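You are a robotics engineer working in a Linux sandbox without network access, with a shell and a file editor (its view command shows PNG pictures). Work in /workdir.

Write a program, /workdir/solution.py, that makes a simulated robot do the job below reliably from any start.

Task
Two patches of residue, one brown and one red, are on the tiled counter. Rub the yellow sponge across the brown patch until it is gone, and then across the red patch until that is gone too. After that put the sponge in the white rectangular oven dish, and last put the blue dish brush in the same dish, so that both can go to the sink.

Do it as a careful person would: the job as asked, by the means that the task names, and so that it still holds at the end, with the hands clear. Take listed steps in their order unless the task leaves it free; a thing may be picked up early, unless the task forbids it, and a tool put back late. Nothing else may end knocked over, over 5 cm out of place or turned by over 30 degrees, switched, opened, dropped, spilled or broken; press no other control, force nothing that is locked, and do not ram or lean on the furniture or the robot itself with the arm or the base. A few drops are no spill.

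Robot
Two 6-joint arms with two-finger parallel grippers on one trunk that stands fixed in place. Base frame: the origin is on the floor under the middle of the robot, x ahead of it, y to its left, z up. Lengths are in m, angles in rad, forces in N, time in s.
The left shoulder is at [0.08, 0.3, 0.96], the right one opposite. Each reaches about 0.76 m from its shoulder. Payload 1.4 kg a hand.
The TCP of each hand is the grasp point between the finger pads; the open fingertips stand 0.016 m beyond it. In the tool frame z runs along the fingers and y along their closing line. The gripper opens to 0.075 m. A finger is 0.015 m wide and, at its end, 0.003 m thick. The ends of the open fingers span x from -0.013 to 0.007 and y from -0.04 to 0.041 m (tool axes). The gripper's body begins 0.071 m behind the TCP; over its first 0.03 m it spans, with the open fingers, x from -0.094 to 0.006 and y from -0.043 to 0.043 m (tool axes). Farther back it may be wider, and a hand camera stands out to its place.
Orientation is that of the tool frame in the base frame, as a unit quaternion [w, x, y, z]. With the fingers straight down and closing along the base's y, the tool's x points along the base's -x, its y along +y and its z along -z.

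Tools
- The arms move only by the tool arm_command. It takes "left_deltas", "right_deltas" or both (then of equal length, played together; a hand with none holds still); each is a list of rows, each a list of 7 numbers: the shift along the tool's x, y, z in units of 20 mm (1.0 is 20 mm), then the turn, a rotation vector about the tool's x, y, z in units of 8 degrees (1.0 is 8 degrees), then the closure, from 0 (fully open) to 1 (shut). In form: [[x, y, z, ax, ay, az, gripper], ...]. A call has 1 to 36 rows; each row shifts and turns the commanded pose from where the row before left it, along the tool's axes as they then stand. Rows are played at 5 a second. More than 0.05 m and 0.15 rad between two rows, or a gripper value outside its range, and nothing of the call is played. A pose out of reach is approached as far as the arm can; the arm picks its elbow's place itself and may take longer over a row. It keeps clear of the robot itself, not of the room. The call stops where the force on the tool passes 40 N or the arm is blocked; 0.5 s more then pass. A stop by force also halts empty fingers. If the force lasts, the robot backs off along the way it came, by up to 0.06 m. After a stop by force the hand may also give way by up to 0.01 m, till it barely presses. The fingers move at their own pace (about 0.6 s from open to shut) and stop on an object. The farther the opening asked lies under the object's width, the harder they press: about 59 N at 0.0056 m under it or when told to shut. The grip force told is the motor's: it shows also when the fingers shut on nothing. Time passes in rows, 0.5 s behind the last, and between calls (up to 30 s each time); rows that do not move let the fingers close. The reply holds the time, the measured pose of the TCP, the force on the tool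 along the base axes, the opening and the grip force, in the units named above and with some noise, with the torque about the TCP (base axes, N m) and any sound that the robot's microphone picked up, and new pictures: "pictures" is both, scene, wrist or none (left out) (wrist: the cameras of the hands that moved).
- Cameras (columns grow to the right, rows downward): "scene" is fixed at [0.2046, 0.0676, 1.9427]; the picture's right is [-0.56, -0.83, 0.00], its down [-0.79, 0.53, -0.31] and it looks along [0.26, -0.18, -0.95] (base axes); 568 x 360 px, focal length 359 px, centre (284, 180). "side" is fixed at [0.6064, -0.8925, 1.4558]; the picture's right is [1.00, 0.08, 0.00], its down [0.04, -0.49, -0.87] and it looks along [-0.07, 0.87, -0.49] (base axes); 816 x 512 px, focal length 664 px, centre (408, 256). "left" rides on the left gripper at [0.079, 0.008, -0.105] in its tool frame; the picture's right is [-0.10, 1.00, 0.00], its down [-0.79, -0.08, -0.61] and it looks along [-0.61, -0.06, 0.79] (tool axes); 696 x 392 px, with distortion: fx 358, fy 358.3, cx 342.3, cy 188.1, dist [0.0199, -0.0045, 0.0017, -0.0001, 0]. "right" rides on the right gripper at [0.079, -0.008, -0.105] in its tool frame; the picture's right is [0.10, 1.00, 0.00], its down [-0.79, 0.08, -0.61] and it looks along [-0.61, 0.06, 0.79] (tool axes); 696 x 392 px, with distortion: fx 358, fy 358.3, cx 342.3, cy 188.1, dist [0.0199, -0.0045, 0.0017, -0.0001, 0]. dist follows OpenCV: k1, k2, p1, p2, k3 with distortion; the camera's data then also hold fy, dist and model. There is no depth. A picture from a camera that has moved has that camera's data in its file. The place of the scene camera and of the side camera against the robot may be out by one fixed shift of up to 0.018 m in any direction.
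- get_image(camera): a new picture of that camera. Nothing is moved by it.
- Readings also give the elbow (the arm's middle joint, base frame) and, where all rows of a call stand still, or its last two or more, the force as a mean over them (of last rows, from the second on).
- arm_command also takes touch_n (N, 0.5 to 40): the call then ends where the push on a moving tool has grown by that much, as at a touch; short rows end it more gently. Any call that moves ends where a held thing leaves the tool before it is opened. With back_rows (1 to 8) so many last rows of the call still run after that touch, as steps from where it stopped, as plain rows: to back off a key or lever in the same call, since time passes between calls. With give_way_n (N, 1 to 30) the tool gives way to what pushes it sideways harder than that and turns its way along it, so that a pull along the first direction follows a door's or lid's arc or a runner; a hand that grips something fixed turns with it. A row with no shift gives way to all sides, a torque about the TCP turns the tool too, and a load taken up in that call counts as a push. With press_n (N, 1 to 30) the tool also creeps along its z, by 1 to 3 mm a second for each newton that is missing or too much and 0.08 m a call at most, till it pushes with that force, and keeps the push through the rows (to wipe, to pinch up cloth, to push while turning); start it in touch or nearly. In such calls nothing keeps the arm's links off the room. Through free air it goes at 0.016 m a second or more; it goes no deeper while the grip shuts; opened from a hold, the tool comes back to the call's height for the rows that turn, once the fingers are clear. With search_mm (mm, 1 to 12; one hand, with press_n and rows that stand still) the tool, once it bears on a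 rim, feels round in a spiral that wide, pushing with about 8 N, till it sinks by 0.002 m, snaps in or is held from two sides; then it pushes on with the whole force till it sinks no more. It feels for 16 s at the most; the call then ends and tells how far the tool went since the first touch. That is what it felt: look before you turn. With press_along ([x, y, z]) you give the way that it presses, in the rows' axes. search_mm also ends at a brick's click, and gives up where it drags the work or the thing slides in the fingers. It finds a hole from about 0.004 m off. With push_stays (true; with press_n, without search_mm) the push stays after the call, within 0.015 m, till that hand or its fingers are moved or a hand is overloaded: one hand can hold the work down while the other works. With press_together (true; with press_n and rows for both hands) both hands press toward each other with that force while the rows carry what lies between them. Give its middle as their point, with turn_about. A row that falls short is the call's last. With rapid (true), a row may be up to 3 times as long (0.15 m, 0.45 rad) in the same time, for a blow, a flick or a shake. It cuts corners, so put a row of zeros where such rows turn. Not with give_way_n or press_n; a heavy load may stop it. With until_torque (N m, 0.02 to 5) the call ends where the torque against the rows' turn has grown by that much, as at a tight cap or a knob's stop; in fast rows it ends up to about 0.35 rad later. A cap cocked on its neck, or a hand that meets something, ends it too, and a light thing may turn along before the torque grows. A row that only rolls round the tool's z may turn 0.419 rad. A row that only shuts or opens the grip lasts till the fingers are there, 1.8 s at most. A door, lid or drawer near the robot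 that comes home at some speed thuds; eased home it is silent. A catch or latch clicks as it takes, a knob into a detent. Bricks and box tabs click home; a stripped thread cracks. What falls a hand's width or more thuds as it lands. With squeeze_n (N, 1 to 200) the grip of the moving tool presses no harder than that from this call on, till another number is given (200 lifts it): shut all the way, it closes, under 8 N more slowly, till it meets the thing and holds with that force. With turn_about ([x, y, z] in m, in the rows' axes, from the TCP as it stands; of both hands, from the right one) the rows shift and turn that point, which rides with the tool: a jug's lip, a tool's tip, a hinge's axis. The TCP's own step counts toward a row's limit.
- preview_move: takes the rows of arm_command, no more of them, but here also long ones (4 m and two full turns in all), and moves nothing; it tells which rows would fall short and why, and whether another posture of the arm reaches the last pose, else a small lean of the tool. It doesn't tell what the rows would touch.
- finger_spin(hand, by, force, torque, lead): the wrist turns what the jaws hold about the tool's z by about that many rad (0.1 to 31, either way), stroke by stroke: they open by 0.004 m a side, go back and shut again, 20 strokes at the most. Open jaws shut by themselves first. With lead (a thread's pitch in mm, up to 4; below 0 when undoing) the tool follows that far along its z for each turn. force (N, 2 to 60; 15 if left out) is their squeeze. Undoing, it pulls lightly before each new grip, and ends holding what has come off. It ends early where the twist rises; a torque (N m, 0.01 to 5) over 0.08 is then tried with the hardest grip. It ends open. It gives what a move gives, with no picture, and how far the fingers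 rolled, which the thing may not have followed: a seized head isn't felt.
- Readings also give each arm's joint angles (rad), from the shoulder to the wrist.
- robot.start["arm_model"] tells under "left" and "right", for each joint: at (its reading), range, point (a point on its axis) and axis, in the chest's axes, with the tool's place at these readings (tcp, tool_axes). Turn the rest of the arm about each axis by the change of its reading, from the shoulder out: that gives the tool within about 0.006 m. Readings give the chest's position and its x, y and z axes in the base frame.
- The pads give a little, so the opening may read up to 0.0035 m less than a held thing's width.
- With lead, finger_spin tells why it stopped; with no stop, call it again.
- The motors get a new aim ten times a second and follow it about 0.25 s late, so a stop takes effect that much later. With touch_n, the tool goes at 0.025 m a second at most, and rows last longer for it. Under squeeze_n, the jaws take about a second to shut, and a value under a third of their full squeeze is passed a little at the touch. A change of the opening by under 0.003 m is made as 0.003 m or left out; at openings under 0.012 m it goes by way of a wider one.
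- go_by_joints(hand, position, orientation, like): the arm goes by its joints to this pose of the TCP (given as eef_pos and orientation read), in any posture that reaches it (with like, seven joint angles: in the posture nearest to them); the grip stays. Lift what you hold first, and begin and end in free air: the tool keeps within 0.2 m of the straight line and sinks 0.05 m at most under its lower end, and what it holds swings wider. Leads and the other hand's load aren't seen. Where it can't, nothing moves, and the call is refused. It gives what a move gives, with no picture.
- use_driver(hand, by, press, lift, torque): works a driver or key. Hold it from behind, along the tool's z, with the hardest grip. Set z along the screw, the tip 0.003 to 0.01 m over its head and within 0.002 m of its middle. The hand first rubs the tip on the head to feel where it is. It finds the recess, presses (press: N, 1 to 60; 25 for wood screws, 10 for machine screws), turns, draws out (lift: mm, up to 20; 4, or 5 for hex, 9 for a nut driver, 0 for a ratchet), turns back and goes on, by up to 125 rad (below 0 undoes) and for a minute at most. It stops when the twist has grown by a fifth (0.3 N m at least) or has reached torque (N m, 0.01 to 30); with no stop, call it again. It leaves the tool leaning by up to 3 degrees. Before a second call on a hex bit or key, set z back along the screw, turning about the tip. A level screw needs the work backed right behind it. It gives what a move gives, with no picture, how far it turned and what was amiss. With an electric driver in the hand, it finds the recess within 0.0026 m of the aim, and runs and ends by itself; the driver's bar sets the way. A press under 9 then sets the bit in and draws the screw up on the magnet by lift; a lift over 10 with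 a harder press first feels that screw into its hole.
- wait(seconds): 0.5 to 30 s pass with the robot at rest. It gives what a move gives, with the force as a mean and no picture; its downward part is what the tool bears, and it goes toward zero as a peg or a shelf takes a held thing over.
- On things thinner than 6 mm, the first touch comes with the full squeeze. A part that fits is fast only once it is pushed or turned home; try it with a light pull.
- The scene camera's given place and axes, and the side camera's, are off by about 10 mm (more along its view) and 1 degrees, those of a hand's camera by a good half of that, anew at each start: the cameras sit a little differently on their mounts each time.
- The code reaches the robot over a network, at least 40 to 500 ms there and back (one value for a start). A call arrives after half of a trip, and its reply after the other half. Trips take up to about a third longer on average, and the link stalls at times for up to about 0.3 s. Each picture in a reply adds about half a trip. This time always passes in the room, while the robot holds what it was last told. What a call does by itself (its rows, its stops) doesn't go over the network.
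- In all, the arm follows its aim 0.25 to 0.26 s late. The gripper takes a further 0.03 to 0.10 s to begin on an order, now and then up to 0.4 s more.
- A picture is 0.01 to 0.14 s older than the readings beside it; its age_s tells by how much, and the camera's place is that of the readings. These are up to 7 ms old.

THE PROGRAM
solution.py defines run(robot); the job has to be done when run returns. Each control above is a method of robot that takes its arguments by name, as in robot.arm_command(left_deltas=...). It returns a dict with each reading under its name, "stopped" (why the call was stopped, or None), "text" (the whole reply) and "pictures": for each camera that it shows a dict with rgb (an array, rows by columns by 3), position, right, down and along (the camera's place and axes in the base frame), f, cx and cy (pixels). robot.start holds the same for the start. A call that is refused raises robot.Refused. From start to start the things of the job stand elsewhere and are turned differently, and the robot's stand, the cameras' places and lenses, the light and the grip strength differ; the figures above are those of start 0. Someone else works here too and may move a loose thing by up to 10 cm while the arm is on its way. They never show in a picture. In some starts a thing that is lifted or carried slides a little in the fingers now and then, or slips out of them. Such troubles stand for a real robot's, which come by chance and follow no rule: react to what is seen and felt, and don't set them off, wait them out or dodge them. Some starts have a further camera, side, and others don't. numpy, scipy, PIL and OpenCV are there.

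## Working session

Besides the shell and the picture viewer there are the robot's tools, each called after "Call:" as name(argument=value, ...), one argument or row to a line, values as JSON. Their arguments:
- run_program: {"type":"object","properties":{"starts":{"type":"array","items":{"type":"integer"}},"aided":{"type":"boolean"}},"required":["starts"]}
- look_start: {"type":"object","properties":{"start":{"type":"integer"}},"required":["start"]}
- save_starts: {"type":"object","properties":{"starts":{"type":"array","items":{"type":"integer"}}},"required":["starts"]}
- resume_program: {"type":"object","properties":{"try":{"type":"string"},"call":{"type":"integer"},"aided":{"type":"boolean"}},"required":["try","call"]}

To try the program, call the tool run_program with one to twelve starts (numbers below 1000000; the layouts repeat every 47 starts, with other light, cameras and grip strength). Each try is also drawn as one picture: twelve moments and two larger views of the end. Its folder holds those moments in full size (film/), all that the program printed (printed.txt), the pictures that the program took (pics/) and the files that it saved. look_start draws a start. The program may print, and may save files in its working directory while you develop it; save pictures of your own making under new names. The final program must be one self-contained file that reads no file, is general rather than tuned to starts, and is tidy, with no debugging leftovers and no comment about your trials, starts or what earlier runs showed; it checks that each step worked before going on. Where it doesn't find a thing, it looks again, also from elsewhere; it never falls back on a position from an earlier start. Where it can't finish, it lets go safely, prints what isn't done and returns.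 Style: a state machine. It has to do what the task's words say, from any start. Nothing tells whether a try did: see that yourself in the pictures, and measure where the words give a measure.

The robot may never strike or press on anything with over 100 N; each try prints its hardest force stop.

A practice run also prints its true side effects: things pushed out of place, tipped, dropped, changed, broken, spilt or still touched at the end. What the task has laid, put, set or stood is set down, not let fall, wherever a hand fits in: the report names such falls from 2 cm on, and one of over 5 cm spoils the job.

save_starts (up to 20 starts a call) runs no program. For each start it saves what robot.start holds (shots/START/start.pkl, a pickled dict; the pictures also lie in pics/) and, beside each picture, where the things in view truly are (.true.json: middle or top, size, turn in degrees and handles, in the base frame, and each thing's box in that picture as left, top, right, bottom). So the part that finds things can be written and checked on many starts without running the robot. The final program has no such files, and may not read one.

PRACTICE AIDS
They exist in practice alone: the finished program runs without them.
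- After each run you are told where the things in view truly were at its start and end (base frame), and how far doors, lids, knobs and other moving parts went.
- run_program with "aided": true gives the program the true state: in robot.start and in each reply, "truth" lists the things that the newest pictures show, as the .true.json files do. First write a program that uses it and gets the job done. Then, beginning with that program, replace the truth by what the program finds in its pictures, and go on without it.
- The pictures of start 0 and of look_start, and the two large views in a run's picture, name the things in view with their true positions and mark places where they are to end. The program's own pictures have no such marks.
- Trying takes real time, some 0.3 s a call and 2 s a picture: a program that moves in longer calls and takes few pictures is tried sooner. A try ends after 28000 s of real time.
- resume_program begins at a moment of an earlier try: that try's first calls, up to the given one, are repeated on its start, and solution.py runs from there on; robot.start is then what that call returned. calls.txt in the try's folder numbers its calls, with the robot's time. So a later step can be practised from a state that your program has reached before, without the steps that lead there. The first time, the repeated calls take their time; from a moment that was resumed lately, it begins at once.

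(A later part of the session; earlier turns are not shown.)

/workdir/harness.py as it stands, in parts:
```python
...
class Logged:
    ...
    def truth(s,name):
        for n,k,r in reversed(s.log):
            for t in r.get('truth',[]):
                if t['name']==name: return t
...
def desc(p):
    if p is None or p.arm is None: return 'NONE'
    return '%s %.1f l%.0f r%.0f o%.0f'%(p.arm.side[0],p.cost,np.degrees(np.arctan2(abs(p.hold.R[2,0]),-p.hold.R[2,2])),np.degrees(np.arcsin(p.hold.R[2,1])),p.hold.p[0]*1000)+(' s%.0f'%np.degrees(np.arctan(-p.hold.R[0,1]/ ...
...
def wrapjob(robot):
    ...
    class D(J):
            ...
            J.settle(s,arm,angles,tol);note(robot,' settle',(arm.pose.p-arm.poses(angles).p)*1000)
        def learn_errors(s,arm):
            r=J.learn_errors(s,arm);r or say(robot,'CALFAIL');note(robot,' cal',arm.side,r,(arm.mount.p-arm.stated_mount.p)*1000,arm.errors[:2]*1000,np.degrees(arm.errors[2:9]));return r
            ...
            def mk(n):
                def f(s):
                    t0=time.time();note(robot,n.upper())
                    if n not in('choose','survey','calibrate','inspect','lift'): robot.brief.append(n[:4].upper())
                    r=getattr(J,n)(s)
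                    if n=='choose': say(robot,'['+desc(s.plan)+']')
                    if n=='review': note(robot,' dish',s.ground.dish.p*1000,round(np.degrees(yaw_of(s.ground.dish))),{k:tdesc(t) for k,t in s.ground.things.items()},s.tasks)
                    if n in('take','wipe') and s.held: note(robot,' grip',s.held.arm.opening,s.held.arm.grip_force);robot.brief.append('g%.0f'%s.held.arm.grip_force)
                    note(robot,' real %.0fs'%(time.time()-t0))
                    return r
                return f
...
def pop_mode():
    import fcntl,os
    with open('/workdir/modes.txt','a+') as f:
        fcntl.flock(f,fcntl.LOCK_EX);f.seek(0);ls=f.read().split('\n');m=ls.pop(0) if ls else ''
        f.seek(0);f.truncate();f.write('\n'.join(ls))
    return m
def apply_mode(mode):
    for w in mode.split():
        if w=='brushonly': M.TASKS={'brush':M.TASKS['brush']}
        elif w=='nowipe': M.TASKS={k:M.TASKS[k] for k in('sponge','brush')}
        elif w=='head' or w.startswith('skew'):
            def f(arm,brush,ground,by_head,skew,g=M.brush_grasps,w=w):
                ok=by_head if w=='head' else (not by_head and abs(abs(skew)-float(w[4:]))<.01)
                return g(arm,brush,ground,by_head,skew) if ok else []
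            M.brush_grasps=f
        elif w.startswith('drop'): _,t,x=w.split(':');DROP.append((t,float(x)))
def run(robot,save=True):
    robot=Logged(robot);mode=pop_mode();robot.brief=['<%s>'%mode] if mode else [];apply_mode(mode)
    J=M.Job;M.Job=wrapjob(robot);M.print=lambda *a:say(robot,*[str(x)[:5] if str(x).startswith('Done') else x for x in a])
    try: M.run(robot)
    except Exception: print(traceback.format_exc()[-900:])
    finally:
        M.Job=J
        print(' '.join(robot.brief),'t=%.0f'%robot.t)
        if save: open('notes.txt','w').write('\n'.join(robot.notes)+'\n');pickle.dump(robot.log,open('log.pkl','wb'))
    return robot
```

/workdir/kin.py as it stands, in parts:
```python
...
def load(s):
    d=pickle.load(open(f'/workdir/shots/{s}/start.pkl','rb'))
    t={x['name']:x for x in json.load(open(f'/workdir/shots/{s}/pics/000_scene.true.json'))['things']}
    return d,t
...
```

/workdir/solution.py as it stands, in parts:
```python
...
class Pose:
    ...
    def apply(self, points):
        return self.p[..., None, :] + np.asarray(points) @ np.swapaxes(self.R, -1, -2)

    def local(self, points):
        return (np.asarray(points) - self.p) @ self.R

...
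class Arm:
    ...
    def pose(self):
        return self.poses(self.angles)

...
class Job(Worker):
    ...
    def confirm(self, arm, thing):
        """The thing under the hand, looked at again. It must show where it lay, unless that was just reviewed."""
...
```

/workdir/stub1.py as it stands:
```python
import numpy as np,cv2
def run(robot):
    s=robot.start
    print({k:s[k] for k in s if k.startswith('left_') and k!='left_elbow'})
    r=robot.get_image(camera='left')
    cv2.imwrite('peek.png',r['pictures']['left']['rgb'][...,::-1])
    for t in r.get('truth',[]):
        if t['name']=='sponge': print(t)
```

```bash
cd /workdir && cp main.py solution.py; python3 -c "
import pickle
log=pickle.load(open('runs/031_start276/log.pkl','rb'))
import numpy as np
np.set_printoptions(precision=3,suppress=True,linewidth=200)
for i in range(24,31):
    n,k,r=log[i];print(i,n,r.get('left_eef_pos'),r.get('left_orientation'),r.get('left_contact_force'))
    if i in(26,28): print(np.array(k['left_deltas']))
"
```

```text
24 arm_command [0.517, 0.1496, 0.9965] [0.297, 0.038, 0.954, -0.006] [4.7, -1.6, 3.2]
25 get_image None None None
26 arm_command [0.541, 0.1431, 0.9766] [0.304, 0.029, 0.952, -0.008] [-5.5, 1.8, -1.0]
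[[-0.347 -0.031  0.25   0.016 -0.172 -0.075  0.   ]
 [-0.102 -0.041  0.407 -0.013 -0.028 -0.037  0.   ]
 [-0.093 -0.04   0.41  -0.013 -0.028 -0.037  0.   ]
 [-0.084 -0.039  0.412 -0.013 -0.028 -0.037  0.   ]]
27 get_image None None None
28 arm_command [0.5401, 0.1445, 0.928] [0.26, 0.033, 0.965, 0.008] [-5.6, 1.6, -0.2]
[[ 0.453 -0.063  0.295 -0.     0.221  0.079  0.   ]
 [ 0.219  0.016  0.343 -0.033  0.109  0.015  0.   ]
 [ 0.219  0.016  0.342 -0.033  0.109  0.015  0.   ]
 [ 0.22   0.016  0.342 -0.033  0.109  0.015  0.   ]
 [ 0.22   0.016  0.342 -0.033  0.109  0.015  0.   ]
 [ 0.22   0.016  0.342 -0.033  0.109  0.015  0.   ]]
29 arm_command [0.5406, 0.1443, 0.9286] [0.262, 0.033, 0.964, 0.007] [0.4, -0.3, 1.3]
30 arm_command [0.5421, 0.1445, 0.9491] [0.281, 0.031, 0.959, 0.0] [0.1, 0.0, -2.0]
```

```bash
cd /workdir && cp stub1.py solution.py
```

```text
(no output)
```

Call:
resume_program(
  try="031_start276",
  call=29,
  aided=true,
)

```text
start 276: the program ran to its end; ended at 58 s after 1 calls; force stops 0; side effects: sponge is still touched; picture: runs/034_start276/film.png
truly, at the start (base frame, m): sponge middle [0.545, 0.143, 0.928]; oven dish middle [0.545, -0.14, 0.942], turned -4.0 degrees; dish brush middle [0.572, -0.346, 0.932], turned 18.0 degrees; left front burner knob middle [0.364, -0.645, 0.832], turned to 128.0 degrees (shut 0.0, open 170.0); left rear burner knob middle [0.364, -0.755, 0.832], turned to 128.0 degrees (shut 0.0, open 170.0); glass pot lid middle [0.48, 0.65, 0.949], turned -90.0 degrees; top drawer middle [0.578, -0.335, 0.78], slid to 0.0 (shut 0.0, open 0.475)
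truly, at the end (base frame, m): sponge middle [0.545, 0.139, 0.928]; oven dish middle [0.545, -0.14, 0.942], turned -4.0 degrees; dish brush middle [0.572, -0.346, 0.932], turned 18.0 degrees; dinner plate middle [0.745, 0.215, 0.924], turned -90.0 degrees; raw poblano pepper middle [0.755, 0.189, 0.942], turned -170.0 degrees; raw poblano pepper middle [0.739, 0.242, 0.941], turned 11.0 degrees; left front burner knob middle [0.364, -0.645, 0.832], turned to 128.0 degrees (shut 0.0, open 170.0); cereal bowl middle [0.73, 0.435, 0.946], turned -90.0 degrees; kitchen scale tare button middle [0.904, 0.225, 0.931], slid to -0.0 (shut 0.0, open 0.002); left rear burner knob middle [0.364, -0.755, 0.832], turned to 128.0 degrees (shut 0.0, open 170.0); top drawer middle [0.578, -0.335, 0.78], slid to 0.0 (shut 0.0, open 0.475)
truly, parts that move: left front burner knob turns from 0 (shut) to 170 (open) degrees: 128 at the start, 128 to 128 on the way, 128 at the end; left rear burner knob turns from 0 (shut) to 170 (open) degrees: 128 at the start, 128 to 128 on the way, 128 at the end; top drawer slides from 0 (shut) to 475 (open) mm: 0 at the start, 0 to 0 on the way, 0 at the end; second drawer slides from 0 (shut) to 475 (open) mm: 0 at the start, 0 to 0 on the way, 0 at the end; kitchen scale tare button slides from 0 (shut) to 2 (open) mm: -0 at the start, -0 to -0 on the way, -0 at the end
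{'left_eef_pos': [0.5406, 0.1443, 0.9286], 'left_orientation': [0.262, 0.033, 0.965, 0.007], 'left_contact_force': [1.7, -1.8, 1.3], 'left_mean force': [-4.43, 1.18, -0.27], 'left_torque': [-0.01, 0.08, 0.05], 'left_opening': 0.0463, 'left_finger_force': 6.3, 'left_joint angles': [0.349, 0.627, 0.0, 1.243, 0.768, 1.742, 0.237]}
{'name': 'sponge', 'centre': [0.545, 0.139, 0.928], 'corners': [[0.589, 0.108, 0.915], [0.589, 0.17, 0.915], [0.502, 0.171, 0.916], [0.501, 0.109, 0.916]], 'top_z': 0.944}
```

Call:
resume_program(
  try="031_start276",
  call=28,
  aided=true,
)

```text
start 276: the program ran to its end; ended at 57 s after 1 calls; force stops 0; side effects: none; picture: runs/035_start276/film.png
truly, at the start (base frame, m): sponge middle [0.545, 0.143, 0.928]; oven dish middle [0.545, -0.14, 0.942], turned -4.0 degrees; dish brush middle [0.572, -0.346, 0.932], turned 18.0 degrees; left front burner knob middle [0.364, -0.645, 0.832], turned to 128.0 degrees (shut 0.0, open 170.0); left rear burner knob middle [0.364, -0.755, 0.832], turned to 128.0 degrees (shut 0.0, open 170.0); glass pot lid middle [0.48, 0.65, 0.949], turned -90.0 degrees; top drawer middle [0.578, -0.335, 0.78], slid to 0.0 (shut 0.0, open 0.475)
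truly, at the end (base frame, m): sponge middle [0.545, 0.143, 0.928]; oven dish middle [0.545, -0.14, 0.942], turned -4.0 degrees; dish brush middle [0.572, -0.346, 0.932], turned 18.0 degrees; dinner plate middle [0.745, 0.215, 0.924], turned -90.0 degrees; raw poblano pepper middle [0.755, 0.189, 0.942], turned -170.0 degrees; raw poblano pepper middle [0.739, 0.242, 0.941], turned 11.0 degrees; left front burner knob middle [0.364, -0.645, 0.832], turned to 128.0 degrees (shut 0.0, open 170.0); cereal bowl middle [0.73, 0.435, 0.946], turned -90.0 degrees; kitchen scale tare button middle [0.904, 0.225, 0.931], slid to -0.0 (shut 0.0, open 0.002); left rear burner knob middle [0.364, -0.755, 0.832], turned to 128.0 degrees (shut 0.0, open 170.0); top drawer middle [0.578, -0.335, 0.78], slid to 0.0 (shut 0.0, open 0.475)
truly, parts that move: left front burner knob turns from 0 (shut) to 170 (open) degrees: 128 at the start, 128 to 128 on the way, 128 at the end; left rear burner knob turns from 0 (shut) to 170 (open) degrees: 128 at the start, 128 to 128 on the way, 128 at the end; top drawer slides from 0 (shut) to 475 (open) mm: 0 at the start, 0 to 0 on the way, 0 at the end; second drawer slides from 0 (shut) to 475 (open) mm: 0 at the start, 0 to 0 on the way, 0 at the end; kitchen scale tare button slides from 0 (shut) to 2 (open) mm: -0 at the start, -0 to -0 on the way, -0 at the end
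{'left_eef_pos': [0.54, 0.1443, 0.9281], 'left_orientation': [0.26, 0.033, 0.965, 0.008], 'left_contact_force': [-4.7, 1.1, -1.0], 'left_torque': [-0.01, -0.03, -0.02], 'left_opening': 0.0749, 'left_finger_force': 0.0, 'left_joint angles': [0.349, 0.627, 0.0, 1.243, 0.77, 1.742, 0.237]}
{'name': 'sponge', 'centre': [0.545, 0.143, 0.928], 'corners': [[0.59, 0.113, 0.915], [0.59, 0.173, 0.929], [0.5, 0.173, 0.941], [0.5, 0.114, 0.915]], 'top_z': 0.944}
```

```bash
cd /workdir && cp main.py solution.py; python3 -c "
import cv2,numpy as np
a=[cv2.imread('runs/%s_start276/peek.png'%n) for n in('033','032','035','034')]
cv2.imwrite('v/a.png',np.vstack([np.hstack(a[:2]),np.hstack(a[2:])]))
"
```

```text
(no output)
```

View /workdir/v/a.png

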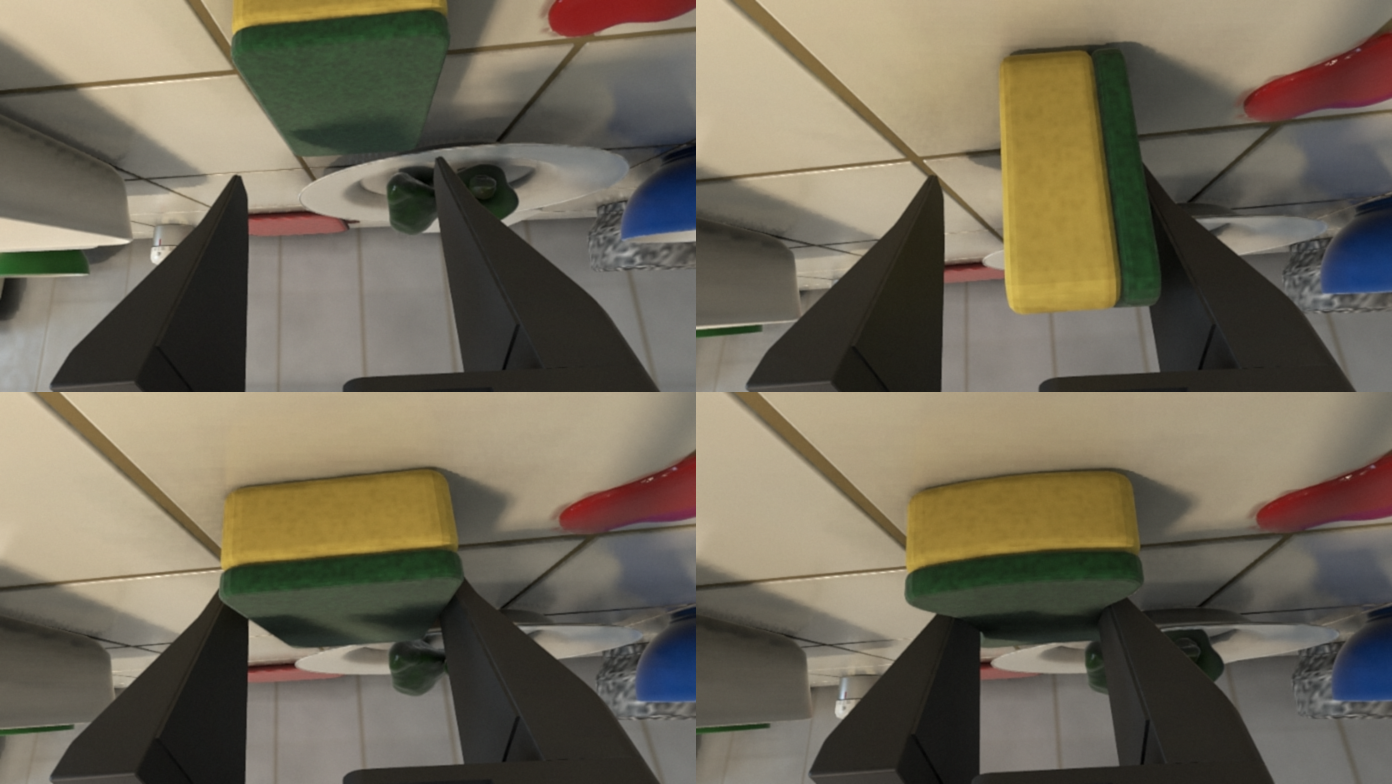

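```bash
cd /workdir && python3 - <<'E'
s=open('harness.py').read()
s=s.replace("""        def learn_errors(s,arm):""","""        def confirm(s,arm,thing):
            r=J.confirm(s,arm,thing)
            if GRASP1:
                y=arm.pose.R[:,1];tip=arm.pose.apply([[0,0,.014]])[0]
                GRASP1.append('c%.1f/h%.1f'%((r.pose.p-thing.pose.p)@y*1000,thing.pose.local(tip)[1]*np.sign(thing.pose.R[:,1]@y)*1000))
            return r
        def learn_errors(s,arm):""")
s=s.replace("DROP=[]","DROP=[];GRASP1=[]\nclass Quit(BaseException): pass")
s=s.replace("""                    r=getattr(J,n)(s)
""","""                    r=getattr(J,n)(s)
                    if n=='take' and GRASP1:
                        arm=s.held.arm;a=np.array(robot.truth('sponge')['centre']);robot.get_image(camera=arm.side);b=np.array(robot.truth('sponge')['centre'])
                        y=arm.pose.R[:,1];th=s.held.thing;tip=arm.pose.apply([[0,0,.0]])[0]
                        robot.brief=['G',desc(s.plan),*GRASP1[-2:],'est %.1f true %.1f'%(th.pose.local(tip)[1]*np.sign(th.pose.R[:,1]@y)*1000,(b-a)@arm.read.R[:,1]*1000),'sw%.0f'%np.degrees(arm.angles[0])];raise Quit()
""")
s=s.replace("        elif w=='nowipe'","        elif w=='grasp1': GRASP1.append('')\n        elif w=='nowipe'")
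s=s.replace("    except Exception: print(traceback","    except Quit: pass\n    except Exception: print(traceback")
open('harness.py','w').write(s)
open('modes.txt','w').write('\n'.join(['grasp1']*12))
E
cp runs/020_start135/solution.py solution.py
```

```text
(no output)
```

Call:
run_program(
  starts=[143,144,145,146,147,148,149,150,151,152,153,154],
  aided=true,
)

```text
start 143: the program ran to its end; ended at 59 s after 32 calls; force stops 0; side effects: sponge is still touched; picture: runs/036_start143/film.png
truly, at the start (base frame, m): sponge middle [0.598, 0.086, 0.928]; oven dish middle [0.604, -0.087, 0.942], turned -175.0 degrees; dish brush middle [0.635, -0.332, 0.932], turned -166.0 degrees; top drawer middle [0.628, -0.335, 0.78], slid to 0.0 (shut 0.0, open 0.475); second drawer middle [0.628, -0.335, 0.636], slid to 0.0 (shut 0.0, open 0.475); glass pot lid middle [0.53, 0.65, 0.949], turned -90.0 degrees; right pan cupboard door middle [0.429, 0.135, 0.51], turned to 0.0 degrees (shut 0.0, open 108.0)
truly, at the end (base frame, m): sponge middle [0.599, 0.083, 0.929]; oven dish middle [0.604, -0.087, 0.942], turned -175.0 degrees; dish brush middle [0.635, -0.332, 0.932], turned -166.0 degrees; raw poblano pepper middle [0.805, 0.189, 0.942], turned -170.0 degrees; dinner plate middle [0.795, 0.215, 0.924], turned -90.0 degrees; raw poblano pepper middle [0.789, 0.242, 0.941], turned 11.0 degrees; left front burner knob middle [0.414, -0.645, 0.832], turned to 128.0 degrees (shut 0.0, open 170.0); cereal bowl middle [0.78, 0.435, 0.946], turned -90.0 degrees; top drawer middle [0.628, -0.335, 0.78], slid to 0.0 (shut 0.0, open 0.475); left rear burner knob middle [0.414, -0.755, 0.832], turned to 128.0 degrees (shut 0.0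, open 170.0); pot holder middle [1.032, 0.02, 0.918], turned 0.0 degrees
truly, parts that move: top drawer slides from 0 (shut) to 475 (open) mm: 0 at the start, 0 to 0 on the way, 0 at the end; second drawer slides from 0 (shut) to 475 (open) mm: 0 at the start, 0 to 0 on the way, 0 at the end; right pan cupboard door turns from 0 (shut) to 108 (open) degrees: 0 at the start, 0 to 0 on the way, 0 at the end; left front burner knob turns from 0 (shut) to 170 (open) degrees: 128 at the start, 128 to 128 on the way, 128 at the end; left rear burner knob turns from 0 (shut) to 170 (open) degrees: 128 at the start, 128 to 128 on the way, 128 at the end
G l 1.8 l39 r0 o-6 c-0.8/h-1.0 c-0.1/h-1.5 est -1.5 true 0.0 sw-24 t=59

start 144: the program ran to its end; ended at 60 s after 32 calls; force stops 0; side effects: sponge is still touched; picture: runs/036_start144/film.png
truly, at the start (base frame, m): sponge middle [0.591, 0.164, 0.928]; oven dish middle [0.612, -0.054, 0.942], turned -172.0 degrees; dish brush middle [0.483, -0.328, 0.932], turned 132.0 degrees; top drawer middle [0.628, -0.285, 0.78], slid to 0.0 (shut 0.0, open 0.475); right pan cupboard door middle [0.429, 0.185, 0.51], turned to 0.0 degrees (shut 0.0, open 108.0); second drawer middle [0.628, -0.285, 0.636], slid to 0.0 (shut 0.0, open 0.475)
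truly, at the end (base frame, m): sponge middle [0.592, 0.162, 0.928]; oven dish middle [0.612, -0.054, 0.942], turned -172.0 degrees; dish brush middle [0.483, -0.328, 0.932], turned 132.0 degrees; raw poblano pepper middle [0.805, 0.239, 0.942], turned -170.0 degrees; dinner plate middle [0.795, 0.265, 0.924], turned -90.0 degrees; raw poblano pepper middle [0.789, 0.292, 0.941], turned 11.0 degrees; left front burner knob middle [0.414, -0.595, 0.832], turned to 128.0 degrees (shut 0.0, open 170.0); cereal bowl middle [0.78, 0.485, 0.946], turned -90.0 degrees; kitchen scale tare button middle [0.954, 0.275, 0.931], slid to -0.0 (shut 0.0, open 0.002); left rear burner knob middle [0.414, -0.705, 0.832], turned to 128.0 degrees (shut 0.0, open 170.0); top drawer middle [0.628, -0.285, 0.78], slid to 0.0 (shut 0.0, open 0.475)
truly, parts that move: top drawer slides from 0 (shut) to 475 (open) mm: 0 at the start, 0 to 0 on the way, 0 at the end; right pan cupboard door turns from 0 (shut) to 108 (open) degrees: 0 at the start, 0 to 0 on the way, 0 at the end; second drawer slides from 0 (shut) to 475 (open) mm: 0 at the start, 0 to 0 on the way, 0 at the end; left rear burner knob turns from 0 (shut) to 170 (open) degrees: 128 at the start, 128 to 128 on the way, 128 at the end; kitchen scale tare button slides from 0 (shut) to 2 (open) mm: -0 at the start, -0 to -0 on the way, -0 at the end; left front burner knob turns from 0 (shut) to 170 (open) degrees: 128 at the start, 128 to 128 on the way, 128 at the end
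G l 1.2 l33 r0 o-5 c-1.9/h-0.1 c-0.8/h-0.4 est -1.7 true 0.0 sw-18 t=60

start 145: the program ran to its end; ended at 88 s after 42 calls; force stops 0; side effects: sponge is still touched; picture: runs/036_start145/film.png
truly, at the start (base frame, m): sponge middle [0.549, 0.056, 0.928]; oven dish middle [0.55, -0.12, 0.942], turned 0.0 degrees; dish brush middle [0.549, -0.34, 0.932], turned -174.0 degrees; left front burner knob middle [0.364, -0.645, 0.832], turned to 128.0 degrees (shut 0.0, open 170.0); glass pot lid middle [0.48, 0.65, 0.949], turned -90.0 degrees; left rear burner knob middle [0.364, -0.755, 0.832], turned to 128.0 degrees (shut 0.0, open 170.0); top drawer middle [0.578, -0.335, 0.78], slid to 0.0 (shut 0.0, open 0.475)
truly, at the end (base frame, m): sponge middle [0.536, 0.056, 0.929]; oven dish middle [0.55, -0.12, 0.942], turned 0.0 degrees; dish brush middle [0.549, -0.34, 0.932], turned -174.0 degrees; raw poblano pepper middle [0.755, 0.189, 0.942], turned -170.0 degrees; dinner plate middle [0.745, 0.215, 0.924], turned -90.0 degrees; raw poblano pepper middle [0.739, 0.242, 0.941], turned 11.0 degrees; left front burner knob middle [0.364, -0.645, 0.832], turned to 128.0 degrees (shut 0.0, open 170.0); left rear burner knob middle [0.364, -0.755, 0.832], turned to 128.0 degrees (shut 0.0, open 170.0); cereal bowl middle [0.73, 0.435, 0.946], turned -90.0 degrees; top drawer middle [0.578, -0.335, 0.78], slid to 0.0 (shut 0.0, open 0.475)
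truly, parts that move: left front burner knob turns from 0 (shut) to 170 (open) degrees: 128 at the start, 128 to 128 on the way, 128 at the end; left rear burner knob turns from 0 (shut) to 170 (open) degrees: 128 at the start, 128 to 128 on the way, 128 at the end; top drawer slides from 0 (shut) to 475 (open) mm: 0 at the start, 0 to 0 on the way, 0 at the end; kitchen scale tare button slides from 0 (shut) to 2 (open) mm: -0 at the start, -0 to -0 on the way, -0 at the end; second drawer slides from 0 (shut) to 475 (open) mm: 0 at the start, 0 to 0 on the way, 0 at the end
G l 1.2 l45 r0 o-7 c-1.9/h0.8 c-1.3/h1.1 est -0.2 true 0.0 sw-16 t=88

start 146: the program ran to its end; ended at 59 s after 34 calls; force stops 0; side effects: sponge is still touched; picture: runs/036_start146/film.png
truly, at the start (base frame, m): sponge middle [0.591, 0.036, 0.928]; oven dish middle [0.587, -0.162, 0.942], turned -5.0 degrees; dish brush middle [0.55, -0.432, 0.932], turned 93.0 degrees; top drawer middle [0.628, -0.385, 0.78], slid to 0.0 (shut 0.0, open 0.475); glass pot lid middle [0.53, 0.6, 0.949], turned -90.0 degrees; left front burner knob middle [0.414, -0.695, 0.832], turned to 128.0 degrees (shut 0.0, open 170.0); second drawer middle [0.628, -0.385, 0.636], slid to 0.0 (shut 0.0, open 0.475); right pan cupboard door middle [0.429, 0.085, 0.51], turned to 0.0 degrees (shut 0.0, open 108.0)
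truly, at the end (base frame, m): sponge middle [0.592, 0.034, 0.929]; oven dish middle [0.587, -0.162, 0.942], turned -5.0 degrees; dish brush middle [0.55, -0.432, 0.932], turned 93.0 degrees; raw poblano pepper middle [0.805, 0.139, 0.942], turned -170.0 degrees; dinner plate middle [0.795, 0.165, 0.924], turned -90.0 degrees; raw poblano pepper middle [0.789, 0.192, 0.941], turned 11.0 degrees; left front burner knob middle [0.414, -0.695, 0.832], turned to 128.0 degrees (shut 0.0, open 170.0); cereal bowl middle [0.78, 0.385, 0.946], turned -90.0 degrees; top drawer middle [0.628, -0.385, 0.78], slid to 0.0 (shut 0.0, open 0.475)
truly, parts that move: top drawer slides from 0 (shut) to 475 (open) mm: 0 at the start, 0 to 0 on the way, 0 at the end; left front burner knob turns from 0 (shut) to 170 (open) degrees: 128 at the start, 128 to 128 on the way, 128 at the end; second drawer slides from 0 (shut) to 475 (open) mm: 0 at the start, 0 to 0 on the way, 0 at the end; right pan cupboard door turns from 0 (shut) to 108 (open) degrees: 0 at the start, 0 to 0 on the way, 0 at the end
G l 2.4 l39 r0 o-6 c-2.0/h-2.2 c-0.6/h-0.3 est -0.8 true 0.0 sw-27 t=59

start 147: the program ran to its end; ended at 50 s after 20 calls; force stops 0; side effects: sponge is still touched; picture: runs/036_start147/film.png
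truly, at the start (base frame, m): sponge middle [0.49, -0.405, 0.928]; oven dish middle [0.339, -0.58, 0.942], turned -45.0 degrees; dish brush middle [0.214, -0.707, 0.932], turned 125.0 degrees; top drawer middle [0.207, -0.752, 0.78], slid to 0.0 (shut 0.0, open 0.475)
truly, at the end (base frame, m): sponge middle [0.488, -0.402, 0.929]; oven dish middle [0.339, -0.58, 0.942], turned -45.0 degrees; dish brush middle [0.214, -0.707, 0.932], turned 125.0 degrees; raw poblano pepper middle [0.703, -0.506, 0.942], turned 145.0 degrees; dinner plate middle [0.714, -0.481, 0.924], turned -135.0 degrees; raw poblano pepper middle [0.729, -0.458, 0.941], turned -34.0 degrees; cereal bowl middle [0.859, -0.315, 0.946], turned -135.0 degrees; kitchen scale tare button middle [0.834, -0.586, 0.931], slid to -0.0 (shut 0.0, open 0.002)
truly, parts that move: top drawer slides from 0 (shut) to 475 (open) mm: 0 at the start, 0 to 0 on the way, 0 at the end; second drawer slides from 0 (shut) to 475 (open) mm: 0 at the start, 0 to 0 on the way, 0 at the end; kitchen scale tare button slides from 0 (shut) to 2 (open) mm: -0 at the start, -0 to -0 on the way, -0 at the end
G r 1.7 l27 r0 o-15 c2.6/h1.5 c-1.1/h-0.7 est 1.4 true 0.0 sw-19 t=50

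start 148: the program ran to its end; ended at 63 s after 32 calls; force stops 0; side effects: sponge is still touched; picture: runs/036_start148/film.png
truly, at the start (base frame, m): sponge middle [0.525, 0.166, 0.928]; oven dish middle [0.55, -0.07, 0.942], turned 0.0 degrees; dish brush middle [0.626, -0.276, 0.932], turned -23.0 degrees; left front burner knob middle [0.364, -0.595, 0.832], turned to 128.0 degrees (shut 0.0, open 170.0); left rear burner knob middle [0.364, -0.705, 0.832], turned to 128.0 degrees (shut 0.0, open 170.0); charred poblano pepper middle [0.601, -0.697, 0.968], turned 70.0 degrees; raw poblano pepper middle [0.739, 0.292, 0.941], turned 11.0 degrees
truly, at the end (base frame, m): sponge middle [0.525, 0.166, 0.928]; oven dish middle [0.55, -0.07, 0.942], turned 0.0 degrees; dish brush middle [0.626, -0.276, 0.932], turned -23.0 degrees; raw poblano pepper middle [0.755, 0.239, 0.942], turned -170.0 degrees; dinner plate middle [0.745, 0.265, 0.924], turned -90.0 degrees; raw poblano pepper middle [0.739, 0.292, 0.941], turned 11.0 degrees; left front burner knob middle [0.364, -0.595, 0.832], turned to 128.0 degrees (shut 0.0, open 170.0); left rear burner knob middle [0.364, -0.705, 0.832], turned to 128.0 degrees (shut 0.0, open 170.0); cereal bowl middle [0.73, 0.485, 0.946], turned -90.0 degrees; kitchen scale tare button middle [0.904, 0.275, 0.931], slid to -0.0 (shut 0.0, open 0.002); charred poblano pepper middle [0.601, -0.697, 0.968], turned 70.0 degrees; top drawer middle [0.578, -0.285, 0.78], slid to 0.0 (shut 0.0, open 0.475)
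truly, parts that move: left front burner knob turns from 0 (shut) to 170 (open) degrees: 128 at the start, 128 to 128 on the way, 128 at the end; left rear burner knob turns from 0 (shut) to 170 (open) degrees: 128 at the start, 128 to 128 on the way, 128 at the end; top drawer slides from 0 (shut) to 475 (open) mm: 0 at the start, 0 to 0 on the way, 0 at the end; second drawer slides from 0 (shut) to 475 (open) mm: 0 at the start, 0 to 0 on the way, 0 at the end; kitchen scale tare button slides from 0 (shut) to 2 (open) mm: -0 at the start, -0 to -0 on the way, -0 at the end
G l 0.8 l24 r-0 o-4 c-1.3/h-1.9 c-1.6/h1.5 est 0.1 true 0.0 sw-14 t=63

start 149: the program ran to its end; ended at 80 s after 42 calls; force stops 0; side effects: sponge is still touched; picture: runs/036_start149/film.png
truly, at the start (base frame, m): sponge middle [0.638, 0.173, 0.928]; oven dish middle [0.679, -0.071, 0.942], turned -5.0 degrees; dish brush middle [0.68, -0.31, 0.932], turned -16.0 degrees; left front burner knob middle [0.464, -0.595, 0.832], turned to 128.0 degrees (shut 0.0, open 170.0); top drawer middle [0.678, -0.285, 0.78], slid to 0.0 (shut 0.0, open 0.475); right pan cupboard door middle [0.479, 0.185, 0.51], turned to 0.0 degrees (shut 0.0, open 108.0); second drawer middle [0.678, -0.285, 0.636], slid to 0.0 (shut 0.0, open 0.475)
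truly, at the end (base frame, m): sponge middle [0.635, 0.169, 0.929]; oven dish middle [0.679, -0.071, 0.942], turned -5.0 degrees; dish brush middle [0.68, -0.31, 0.932], turned -16.0 degrees; raw poblano pepper middle [0.855, 0.239, 0.942], turned -170.0 degrees; dinner plate middle [0.845, 0.265, 0.924], turned -90.0 degrees; raw poblano pepper middle [0.839, 0.292, 0.941], turned 11.0 degrees; left front burner knob middle [0.464, -0.595, 0.832], turned to 128.0 degrees (shut 0.0, open 170.0); cereal bowl middle [0.83, 0.485, 0.946], turned -90.0 degrees; kitchen scale tare button middle [1.004, 0.275, 0.931], slid to -0.0 (shut 0.0, open 0.002); left rear burner knob middle [0.464, -0.705, 0.832], turned to 128.0 degrees (shut 0.0, open 170.0)
truly, parts that move: left front burner knob turns from 0 (shut) to 170 (open) degrees: 128 at the start, 128 to 128 on the way, 128 at the end; top drawer slides from 0 (shut) to 475 (open) mm: 0 at the start, 0 to 0 on the way, 0 at the end; right pan cupboard door turns from 0 (shut) to 108 (open) degrees: 0 at the start, 0 to 0 on the way, 0 at the end; second drawer slides from 0 (shut) to 475 (open) mm: 0 at the start, 0 to 0 on the way, 0 at the end; left rear burner knob turns from 0 (shut) to 170 (open) degrees: 128 at the start, 128 to 128 on the way, 128 at the end; kitchen scale tare button slides from 0 (shut) to 2 (open) mm: -0 at the start, -0 to -0 on the way, -0 at the end
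G l 2.5 l42 r0 o-7 c-2.0/h-0.2 c0.2/h-0.1 est -1.9 true 0.0 sw-20 t=80

start 150: the program ran to its end; ended at 95 s after 44 calls; force stops 0; side effects: sponge is still touched; picture: runs/036_start150/film.png
truly, at the start (base frame, m): sponge middle [0.588, 0.047, 0.928]; oven dish middle [0.533, -0.129, 0.942], turned -178.0 degrees; dish brush middle [0.626, -0.363, 0.932], turned 173.0 degrees; top drawer middle [0.628, -0.335, 0.78], slid to 0.0 (shut 0.0, open 0.475); left front burner knob middle [0.414, -0.645, 0.832], turned to 128.0 degrees (shut 0.0, open 170.0); second drawer middle [0.628, -0.335, 0.636], slid to 0.0 (shut 0.0, open 0.475); glass pot lid middle [0.53, 0.65, 0.949], turned -90.0 degrees; right pan cupboard door middle [0.429, 0.135, 0.51], turned to 0.0 degrees (shut 0.0, open 108.0)
truly, at the end (base frame, m): sponge middle [0.582, 0.06, 0.929]; oven dish middle [0.533, -0.129, 0.942], turned -178.0 degrees; dish brush middle [0.626, -0.363, 0.932], turned 173.0 degrees; raw poblano pepper middle [0.805, 0.189, 0.942], turned -170.0 degrees; dinner plate middle [0.795, 0.215, 0.924], turned -90.0 degrees; raw poblano pepper middle [0.789, 0.242, 0.941], turned 11.0 degrees; left front burner knob middle [0.414, -0.645, 0.832], turned to 128.0 degrees (shut 0.0, open 170.0); cereal bowl middle [0.78, 0.435, 0.946], turned -90.0 degrees; top drawer middle [0.628, -0.335, 0.78], slid to 0.0 (shut 0.0, open 0.475); left rear burner knob middle [0.414, -0.755, 0.832], turned to 128.0 degrees (shut 0.0, open 170.0)
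truly, parts that move: top drawer slides from 0 (shut) to 475 (open) mm: 0 at the start, 0 to 0 on the way, 0 at the end; left front burner knob turns from 0 (shut) to 170 (open) degrees: 128 at the start, 128 to 128 on the way, 128 at the end; second drawer slides from 0 (shut) to 475 (open) mm: 0 at the start, 0 to 0 on the way, 0 at the end; right pan cupboard door turns from 0 (shut) to 108 (open) degrees: 0 at the start, 0 to 0 on the way, 0 at the end; kitchen scale tare button slides from 0 (shut) to 2 (open) mm: -0 at the start, -0 to -0 on the way, -0 at the end; left rear burner knob turns from 0 (shut) to 170 (open) degrees: 128 at the start, 128 to 128 on the way, 128 at the end
G l 1.2 l36 r0 o-6 c-3.6/h1.5 c0.4/h-1.4 est 1.2 true 0.0 sw-26 t=94

start 151: the program ran to its end; ended at 61 s after 31 calls; force stops 0; side effects: sponge is still touched; picture: runs/036_start151/film.png
truly, at the start (base frame, m): sponge middle [0.533, 0.116, 0.928]; oven dish middle [0.689, -0.12, 0.942], turned 177.0 degrees; dish brush middle [0.55, -0.353, 0.932], turned -162.0 degrees; left front burner knob middle [0.364, -0.645, 0.832], turned to 128.0 degrees (shut 0.0, open 170.0); left rear burner knob middle [0.364, -0.755, 0.832], turned to 128.0 degrees (shut 0.0, open 170.0); glass pot lid middle [0.48, 0.65, 0.949], turned -90.0 degrees; top drawer middle [0.578, -0.335, 0.78], slid to 0.0 (shut 0.0, open 0.475); raw poblano pepper middle [0.739, 0.242, 0.941], turned 11.0 degrees
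truly, at the end (base frame, m): sponge middle [0.532, 0.116, 0.928]; oven dish middle [0.689, -0.12, 0.942], turned 177.0 degrees; dish brush middle [0.55, -0.353, 0.932], turned -162.0 degrees; raw poblano pepper middle [0.755, 0.189, 0.942], turned -170.0 degrees; dinner plate middle [0.745, 0.215, 0.924], turned -90.0 degrees; raw poblano pepper middle [0.739, 0.242, 0.941], turned 11.0 degrees; left front burner knob middle [0.364, -0.645, 0.832], turned to 128.0 degrees (shut 0.0, open 170.0); cereal bowl middle [0.73, 0.435, 0.946], turned -90.0 degrees; left rear burner knob middle [0.364, -0.755, 0.832], turned to 128.0 degrees (shut 0.0, open 170.0); top drawer middle [0.578, -0.335, 0.78], slid to 0.0 (shut 0.0, open 0.475)
truly, parts that move: left front burner knob turns from 0 (shut) to 170 (open) degrees: 128 at the start, 128 to 128 on the way, 128 at the end; left rear burner knob turns from 0 (shut) to 170 (open) degrees: 128 at the start, 128 to 128 on the way, 128 at the end; top drawer slides from 0 (shut) to 475 (open) mm: 0 at the start, 0 to 0 on the way, 0 at the end; kitchen scale tare button slides from 0 (shut) to 2 (open) mm: -0 at the start, -0 to -0 on the way, -0 at the end; second drawer slides from 0 (shut) to 475 (open) mm: 0 at the start, 0 to 0 on the way, 0 at the end
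G l 3.7 l33 r0 o-5 c-2.4/h-1.1 c-0.7/h2.6 est -0.2 true 0.0 sw-15 t=60

start 152: the program ran to its end; ended at 65 s after 30 calls; force stops 0; side effects: sponge is still touched; picture: runs/036_start152/film.png
truly, at the start (base frame, m): sponge middle [0.541, 0.178, 0.928]; oven dish middle [0.575, -0.082, 0.942], turned 1.0 degrees; dish brush middle [0.565, -0.262, 0.932], turned 8.0 degrees; left front burner knob middle [0.364, -0.595, 0.832], turned to 128.0 degrees (shut 0.0, open 170.0); left rear burner knob middle [0.364, -0.705, 0.832], turned to 128.0 degrees (shut 0.0, open 170.0); charred poblano pepper middle [0.601, -0.697, 0.968], turned 70.0 degrees; raw poblano pepper middle [0.739, 0.292, 0.941], turned 11.0 degrees; glass pot lid middle [0.48, 0.7, 0.949], turned -90.0 degrees
truly, at the end (base frame, m): sponge middle [0.541, 0.178, 0.928]; oven dish middle [0.575, -0.082, 0.942], turned 1.0 degrees; dish brush middle [0.565, -0.262, 0.932], turned 8.0 degrees; dinner plate middle [0.745, 0.265, 0.924], turned -90.0 degrees; raw poblano pepper middle [0.755, 0.239, 0.942], turned -170.0 degrees; raw poblano pepper middle [0.739, 0.292, 0.941], turned 11.0 degrees; left front burner knob middle [0.364, -0.595, 0.832], turned to 128.0 degrees (shut 0.0, open 170.0); left rear burner knob middle [0.364, -0.705, 0.832], turned to 128.0 degrees (shut 0.0, open 170.0); cereal bowl middle [0.73, 0.485, 0.946], turned -90.0 degrees; kitchen scale tare button middle [0.904, 0.275, 0.931], slid to -0.0 (shut 0.0, open 0.002); charred poblano pepper middle [0.601, -0.697, 0.968], turned 70.0 degrees; top drawer middle [0.578, -0.285, 0.78], slid to 0.0 (shut 0.0, open 0.475)
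truly, parts that move: left front burner knob turns from 0 (shut) to 170 (open) degrees: 128 at the start, 128 to 128 on the way, 128 at the end; left rear burner knob turns from 0 (shut) to 170 (open) degrees: 128 at the start, 128 to 128 on the way, 128 at the end; top drawer slides from 0 (shut) to 475 (open) mm: 0 at the start, 0 to 0 on the way, 0 at the end; second drawer slides from 0 (shut) to 475 (open) mm: 0 at the start, 0 to 0 on the way, 0 at the end; kitchen scale tare button slides from 0 (shut) to 2 (open) mm: -0 at the start, -0 to -0 on the way, -0 at the end
G l 1.6 l39 r4 o-6 c-2.1/h-0.1 c-0.2/h1.4 est 0.5 true 0.0 sw-5 t=65

start 153: the program ran to its end; ended at 61 s after 32 calls; force stops 0; side effects: sponge is still touched; picture: runs/036_start153/film.png
truly, at the start (base frame, m): sponge middle [0.589, 0.115, 0.928]; oven dish middle [0.596, -0.091, 0.942], turned 179.0 degrees; dish brush middle [0.541, -0.303, 0.932], turned -14.0 degrees; top drawer middle [0.628, -0.335, 0.78], slid to 0.0 (shut 0.0, open 0.475); left front burner knob middle [0.414, -0.645, 0.832], turned to 128.0 degrees (shut 0.0, open 170.0); second drawer middle [0.628, -0.335, 0.636], slid to 0.0 (shut 0.0, open 0.475); glass pot lid middle [0.53, 0.65, 0.949], turned -90.0 degrees; right pan cupboard door middle [0.429, 0.135, 0.51], turned to 0.0 degrees (shut 0.0, open 108.0)
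truly, at the end (base frame, m): sponge middle [0.59, 0.114, 0.928]; oven dish middle [0.596, -0.091, 0.942], turned 179.0 degrees; dish brush middle [0.541, -0.303, 0.932], turned -14.0 degrees; raw poblano pepper middle [0.805, 0.189, 0.942], turned -170.0 degrees; dinner plate middle [0.795, 0.215, 0.924], turned -90.0 degrees; raw poblano pepper middle [0.789, 0.242, 0.941], turned 11.0 degrees; left front burner knob middle [0.414, -0.645, 0.832], turned to 128.0 degrees (shut 0.0, open 170.0); cereal bowl middle [0.78, 0.435, 0.946], turned -90.0 degrees; kitchen scale tare button middle [0.954, 0.225, 0.931], slid to -0.0 (shut 0.0, open 0.002); top drawer middle [0.628, -0.335, 0.78], slid to 0.0 (shut 0.0, open 0.475)
truly, parts that move: top drawer slides from 0 (shut) to 475 (open) mm: 0 at the start, 0 to 0 on the way, 0 at the end; left front burner knob turns from 0 (shut) to 170 (open) degrees: 128 at the start, 128 to 128 on the way, 128 at the end; second drawer slides from 0 (shut) to 475 (open) mm: 0 at the start, 0 to 0 on the way, 0 at the end; right pan cupboard door turns from 0 (shut) to 108 (open) degrees: 0 at the start, 0 to 0 on the way, 0 at the end; kitchen scale tare button slides from 0 (shut) to 2 (open) mm: -0 at the start, -0 to -0 on the way, -0 at the end
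G l 1.4 l36 r0 o-6 c-2.5/h0.8 c2.9/h0.9 est 0.6 true 0.0 sw-19 t=60

start 154: the program ran to its end; ended at 83 s after 41 calls; force stops 0; side effects: sponge is still touched; picture: runs/036_start154/film.png
truly, at the start (base frame, m): sponge middle [0.604, 0.12, 0.928]; oven dish middle [0.537, -0.1, 0.942], turned 177.0 degrees; dish brush middle [0.498, -0.348, 0.932], turned -148.0 degrees; top drawer middle [0.628, -0.335, 0.78], slid to 0.0 (shut 0.0, open 0.475); second drawer middle [0.628, -0.335, 0.636], slid to 0.0 (shut 0.0, open 0.475); glass pot lid middle [0.53, 0.65, 0.949], turned -90.0 degrees; right pan cupboard door middle [0.429, 0.135, 0.51], turned to 0.0 degrees (shut 0.0, open 108.0)
truly, at the end (base frame, m): sponge middle [0.59, 0.12, 0.929]; oven dish middle [0.537, -0.1, 0.942], turned 177.0 degrees; dish brush middle [0.498, -0.348, 0.932], turned -148.0 degrees; raw poblano pepper middle [0.805, 0.189, 0.942], turned -170.0 degrees; dinner plate middle [0.795, 0.215, 0.924], turned -90.0 degrees; raw poblano pepper middle [0.789, 0.242, 0.941], turned 11.0 degrees; left front burner knob middle [0.414, -0.645, 0.832], turned to 128.0 degrees (shut 0.0, open 170.0); cereal bowl middle [0.78, 0.435, 0.946], turned -90.0 degrees; top drawer middle [0.628, -0.335, 0.78], slid to 0.0 (shut 0.0, open 0.475); left rear burner knob middle [0.414, -0.755, 0.832], turned to 128.0 degrees (shut 0.0, open 170.0)
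truly, parts that move: top drawer slides from 0 (shut) to 475 (open) mm: 0 at the start, 0 to 0 on the way, 0 at the end; second drawer slides from 0 (shut) to 475 (open) mm: 0 at the start, 0 to 0 on the way, 0 at the end; right pan cupboard door turns from 0 (shut) to 108 (open) degrees: 0 at the start, 0 to 0 on the way, 0 at the end; kitchen scale tare button slides from 0 (shut) to 2 (open) mm: -0 at the start, -0 to -0 on the way, -0 at the end; left front burner knob turns from 0 (shut) to 170 (open) degrees: 128 at the start, 128 to 128 on the way, 128 at the end; left rear burner knob turns from 0 (shut) to 170 (open) degrees: 128 at the start, 128 to 128 on the way, 128 at the end
G l 0.9 l36 r0 o-6 c-0.3/h0.2 c1.1/h1.6 est 0.5 true 0.0 sw-14 t=83
```

```bash
cd /workdir && cp main.py solution.py; cat runs/036*/printed.txt
```

```text
G l 1.8 l39 r0 o-6 c-0.8/h-1.0 c-0.1/h-1.5 est -1.5 true 0.0 sw-24 t=59
G l 1.2 l33 r0 o-5 c-1.9/h-0.1 c-0.8/h-0.4 est -1.7 true 0.0 sw-18 t=60
G l 1.2 l45 r0 o-7 c-1.9/h0.8 c-1.3/h1.1 est -0.2 true 0.0 sw-16 t=88
G l 2.4 l39 r0 o-6 c-2.0/h-2.2 c-0.6/h-0.3 est -0.8 true 0.0 sw-27 t=59
G r 1.7 l27 r0 o-15 c2.6/h1.5 c-1.1/h-0.7 est 1.4 true 0.0 sw-19 t=50
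G l 0.8 l24 r-0 o-4 c-1.3/h-1.9 c-1.6/h1.5 est 0.1 true 0.0 sw-14 t=63
G l 2.5 l42 r0 o-7 c-2.0/h-0.2 c0.2/h-0.1 est -1.9 true 0.0 sw-20 t=80
G l 1.2 l36 r0 o-6 c-3.6/h1.5 c0.4/h-1.4 est 1.2 true 0.0 sw-26 t=94
G l 3.7 l33 r0 o-5 c-2.4/h-1.1 c-0.7/h2.6 est -0.2 true 0.0 sw-15 t=60
G l 1.6 l39 r4 o-6 c-2.1/h-0.1 c-0.2/h1.4 est 0.5 true 0.0 sw-5 t=65
G l 1.4 l36 r0 o-6 c-2.5/h0.8 c2.9/h0.9 est 0.6 true 0.0 sw-19 t=60
G l 0.9 l36 r0 o-6 c-0.3/h0.2 c1.1/h1.6 est 0.5 true 0.0 sw-14 t=83
```

```bash
cd /workdir && cat > t40.py <<'E'
import glob,pickle,re,sys,numpy as np
from scipy.spatial.transform import Rotation
rows=[]
for d in sorted(glob.glob('runs/0[2-9]*_start*')):
    if int(d[5:8])<int(sys.argv[1]): continue
    try: log=pickle.load(open(d+'/log.pkl','rb'));notes=open(d+'/notes.txt').read().split('\n')
    except Exception: continue
    def tr(i):
        for t in log[i][2].get('truth',[]):
            if t['name']=='sponge': return np.array(t['centre']),t['top_z']
    st=None
    for j,l in enumerate(notes):
        w=l.split()
        if len(w)<3: continue
        if w[2].isupper() and len(w)==3: st=w[2];i0=int(w[0]);j0=j
        if st=='TAKE' and w[2]=='settle' and sum('settle' in x for x in notes[j0:j+1])==2:
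            i=int(w[0])
            if i+1>=len(log): continue
            k=log[i+1][1];side='left' if 'left_deltas' in k else 'right'
            if 'squeeze_n' in k or side+'_deltas' not in k: continue
            a0,a,b=tr(i0),tr(i),tr(i+1)
            if a is None or b is None or a0 is None: continue
            q=log[i+1][2][side+'_orientation'];y=Rotation.from_quat(q[1:]+q[:1]).as_matrix()[:,1]
            sets=[np.array(re.findall(r'-?\d+\.\d*',x.split('settle')[1]),float) for x in notes[j0:j+1] if 'settle' in x]
            rows.append((d[5:],side[0],(b[0]-a[0])@y*1000,(a[0]-a0[0])@y*1000,sets[0][1],sets[1][1],a[1]))
for s in 'lr':
    r=np.array([x[2:] for x in rows if x[1]==s]);print(s,len(r),'mean',r.mean(0).round(2),'sd',r.std(0).round(2))
    print(np.sort(r[:,0]).round(0).astype(int))
    print('corr',np.polyfit(r[:,3],r[:,0],1))
for x in rows:
    if abs(x[2])>3.5 or abs(x[3])>0.9: print(x[0],x[1],np.round(x[2:],3))
E
python3 t40.py 20
```

```text
l 26 mean [-1.96 -0.04 -0.12 -0.48  0.94] sd [1.41 0.19 1.08 1.13 0.  ]
[-4 -4 -4 -4 -3 -3 -3 -3 -3 -3 -3 -2 -2 -2 -2 -2 -2 -1 -1 -1 -1  0  0  0
  0  1]
corr [ 0.6947504  -1.63197788]
r 12 mean [ 1.64  0.02 -0.58  0.25  0.95] sd [1.35 0.06 0.8  0.56 0.01]
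[-1  0  0  1  1  2  2  2  2  3  4  4]
corr [1.13647857 1.35607116]
020_start135 l [-3.948  0.    -0.7   -2.5    0.944]
020_start141 r [ 3.592  0.    -0.7    1.5    0.977]
027_start260 l [-1.998 -0.999 -0.7   -1.1    0.944]
027_start265 l [-4.021  0.    -0.8   -1.6    0.944]
031_start275 l [-3.964  0.    -1.3   -1.5    0.944]
031_start276 l [-3.991  0.    -1.8   -1.3    0.944]
036_start147 r [ 3.529  0.     0.4   -0.1    0.944]
```

```bash
cd /workdir && grep -n "^def \|^class " src/b_find.py && sed -n '/^def fit_outline/,/^def find_dish/p' src/b_find.py | head -120
```

```text
8:def brush_beads(count):
14:def sponge_beads(size):
20:class Thing(namedtuple("Thing", "pose size")):
44:def colours(view):
55:def tidy(mask, least):
61:def blobs(view, mask, least, most, near=None):
74:def fit_shape(view, mask, blob, gap, ground, settle, like):
113:def find_sponge(view, ground, like=None):
142:def find_brush(view, ground, like=None):
164:def find_dish(view, last=None):
218:def find_patch(view, colour, near):
230:def find_smears(view, middle, radius):
242:def find_drops(view):
```

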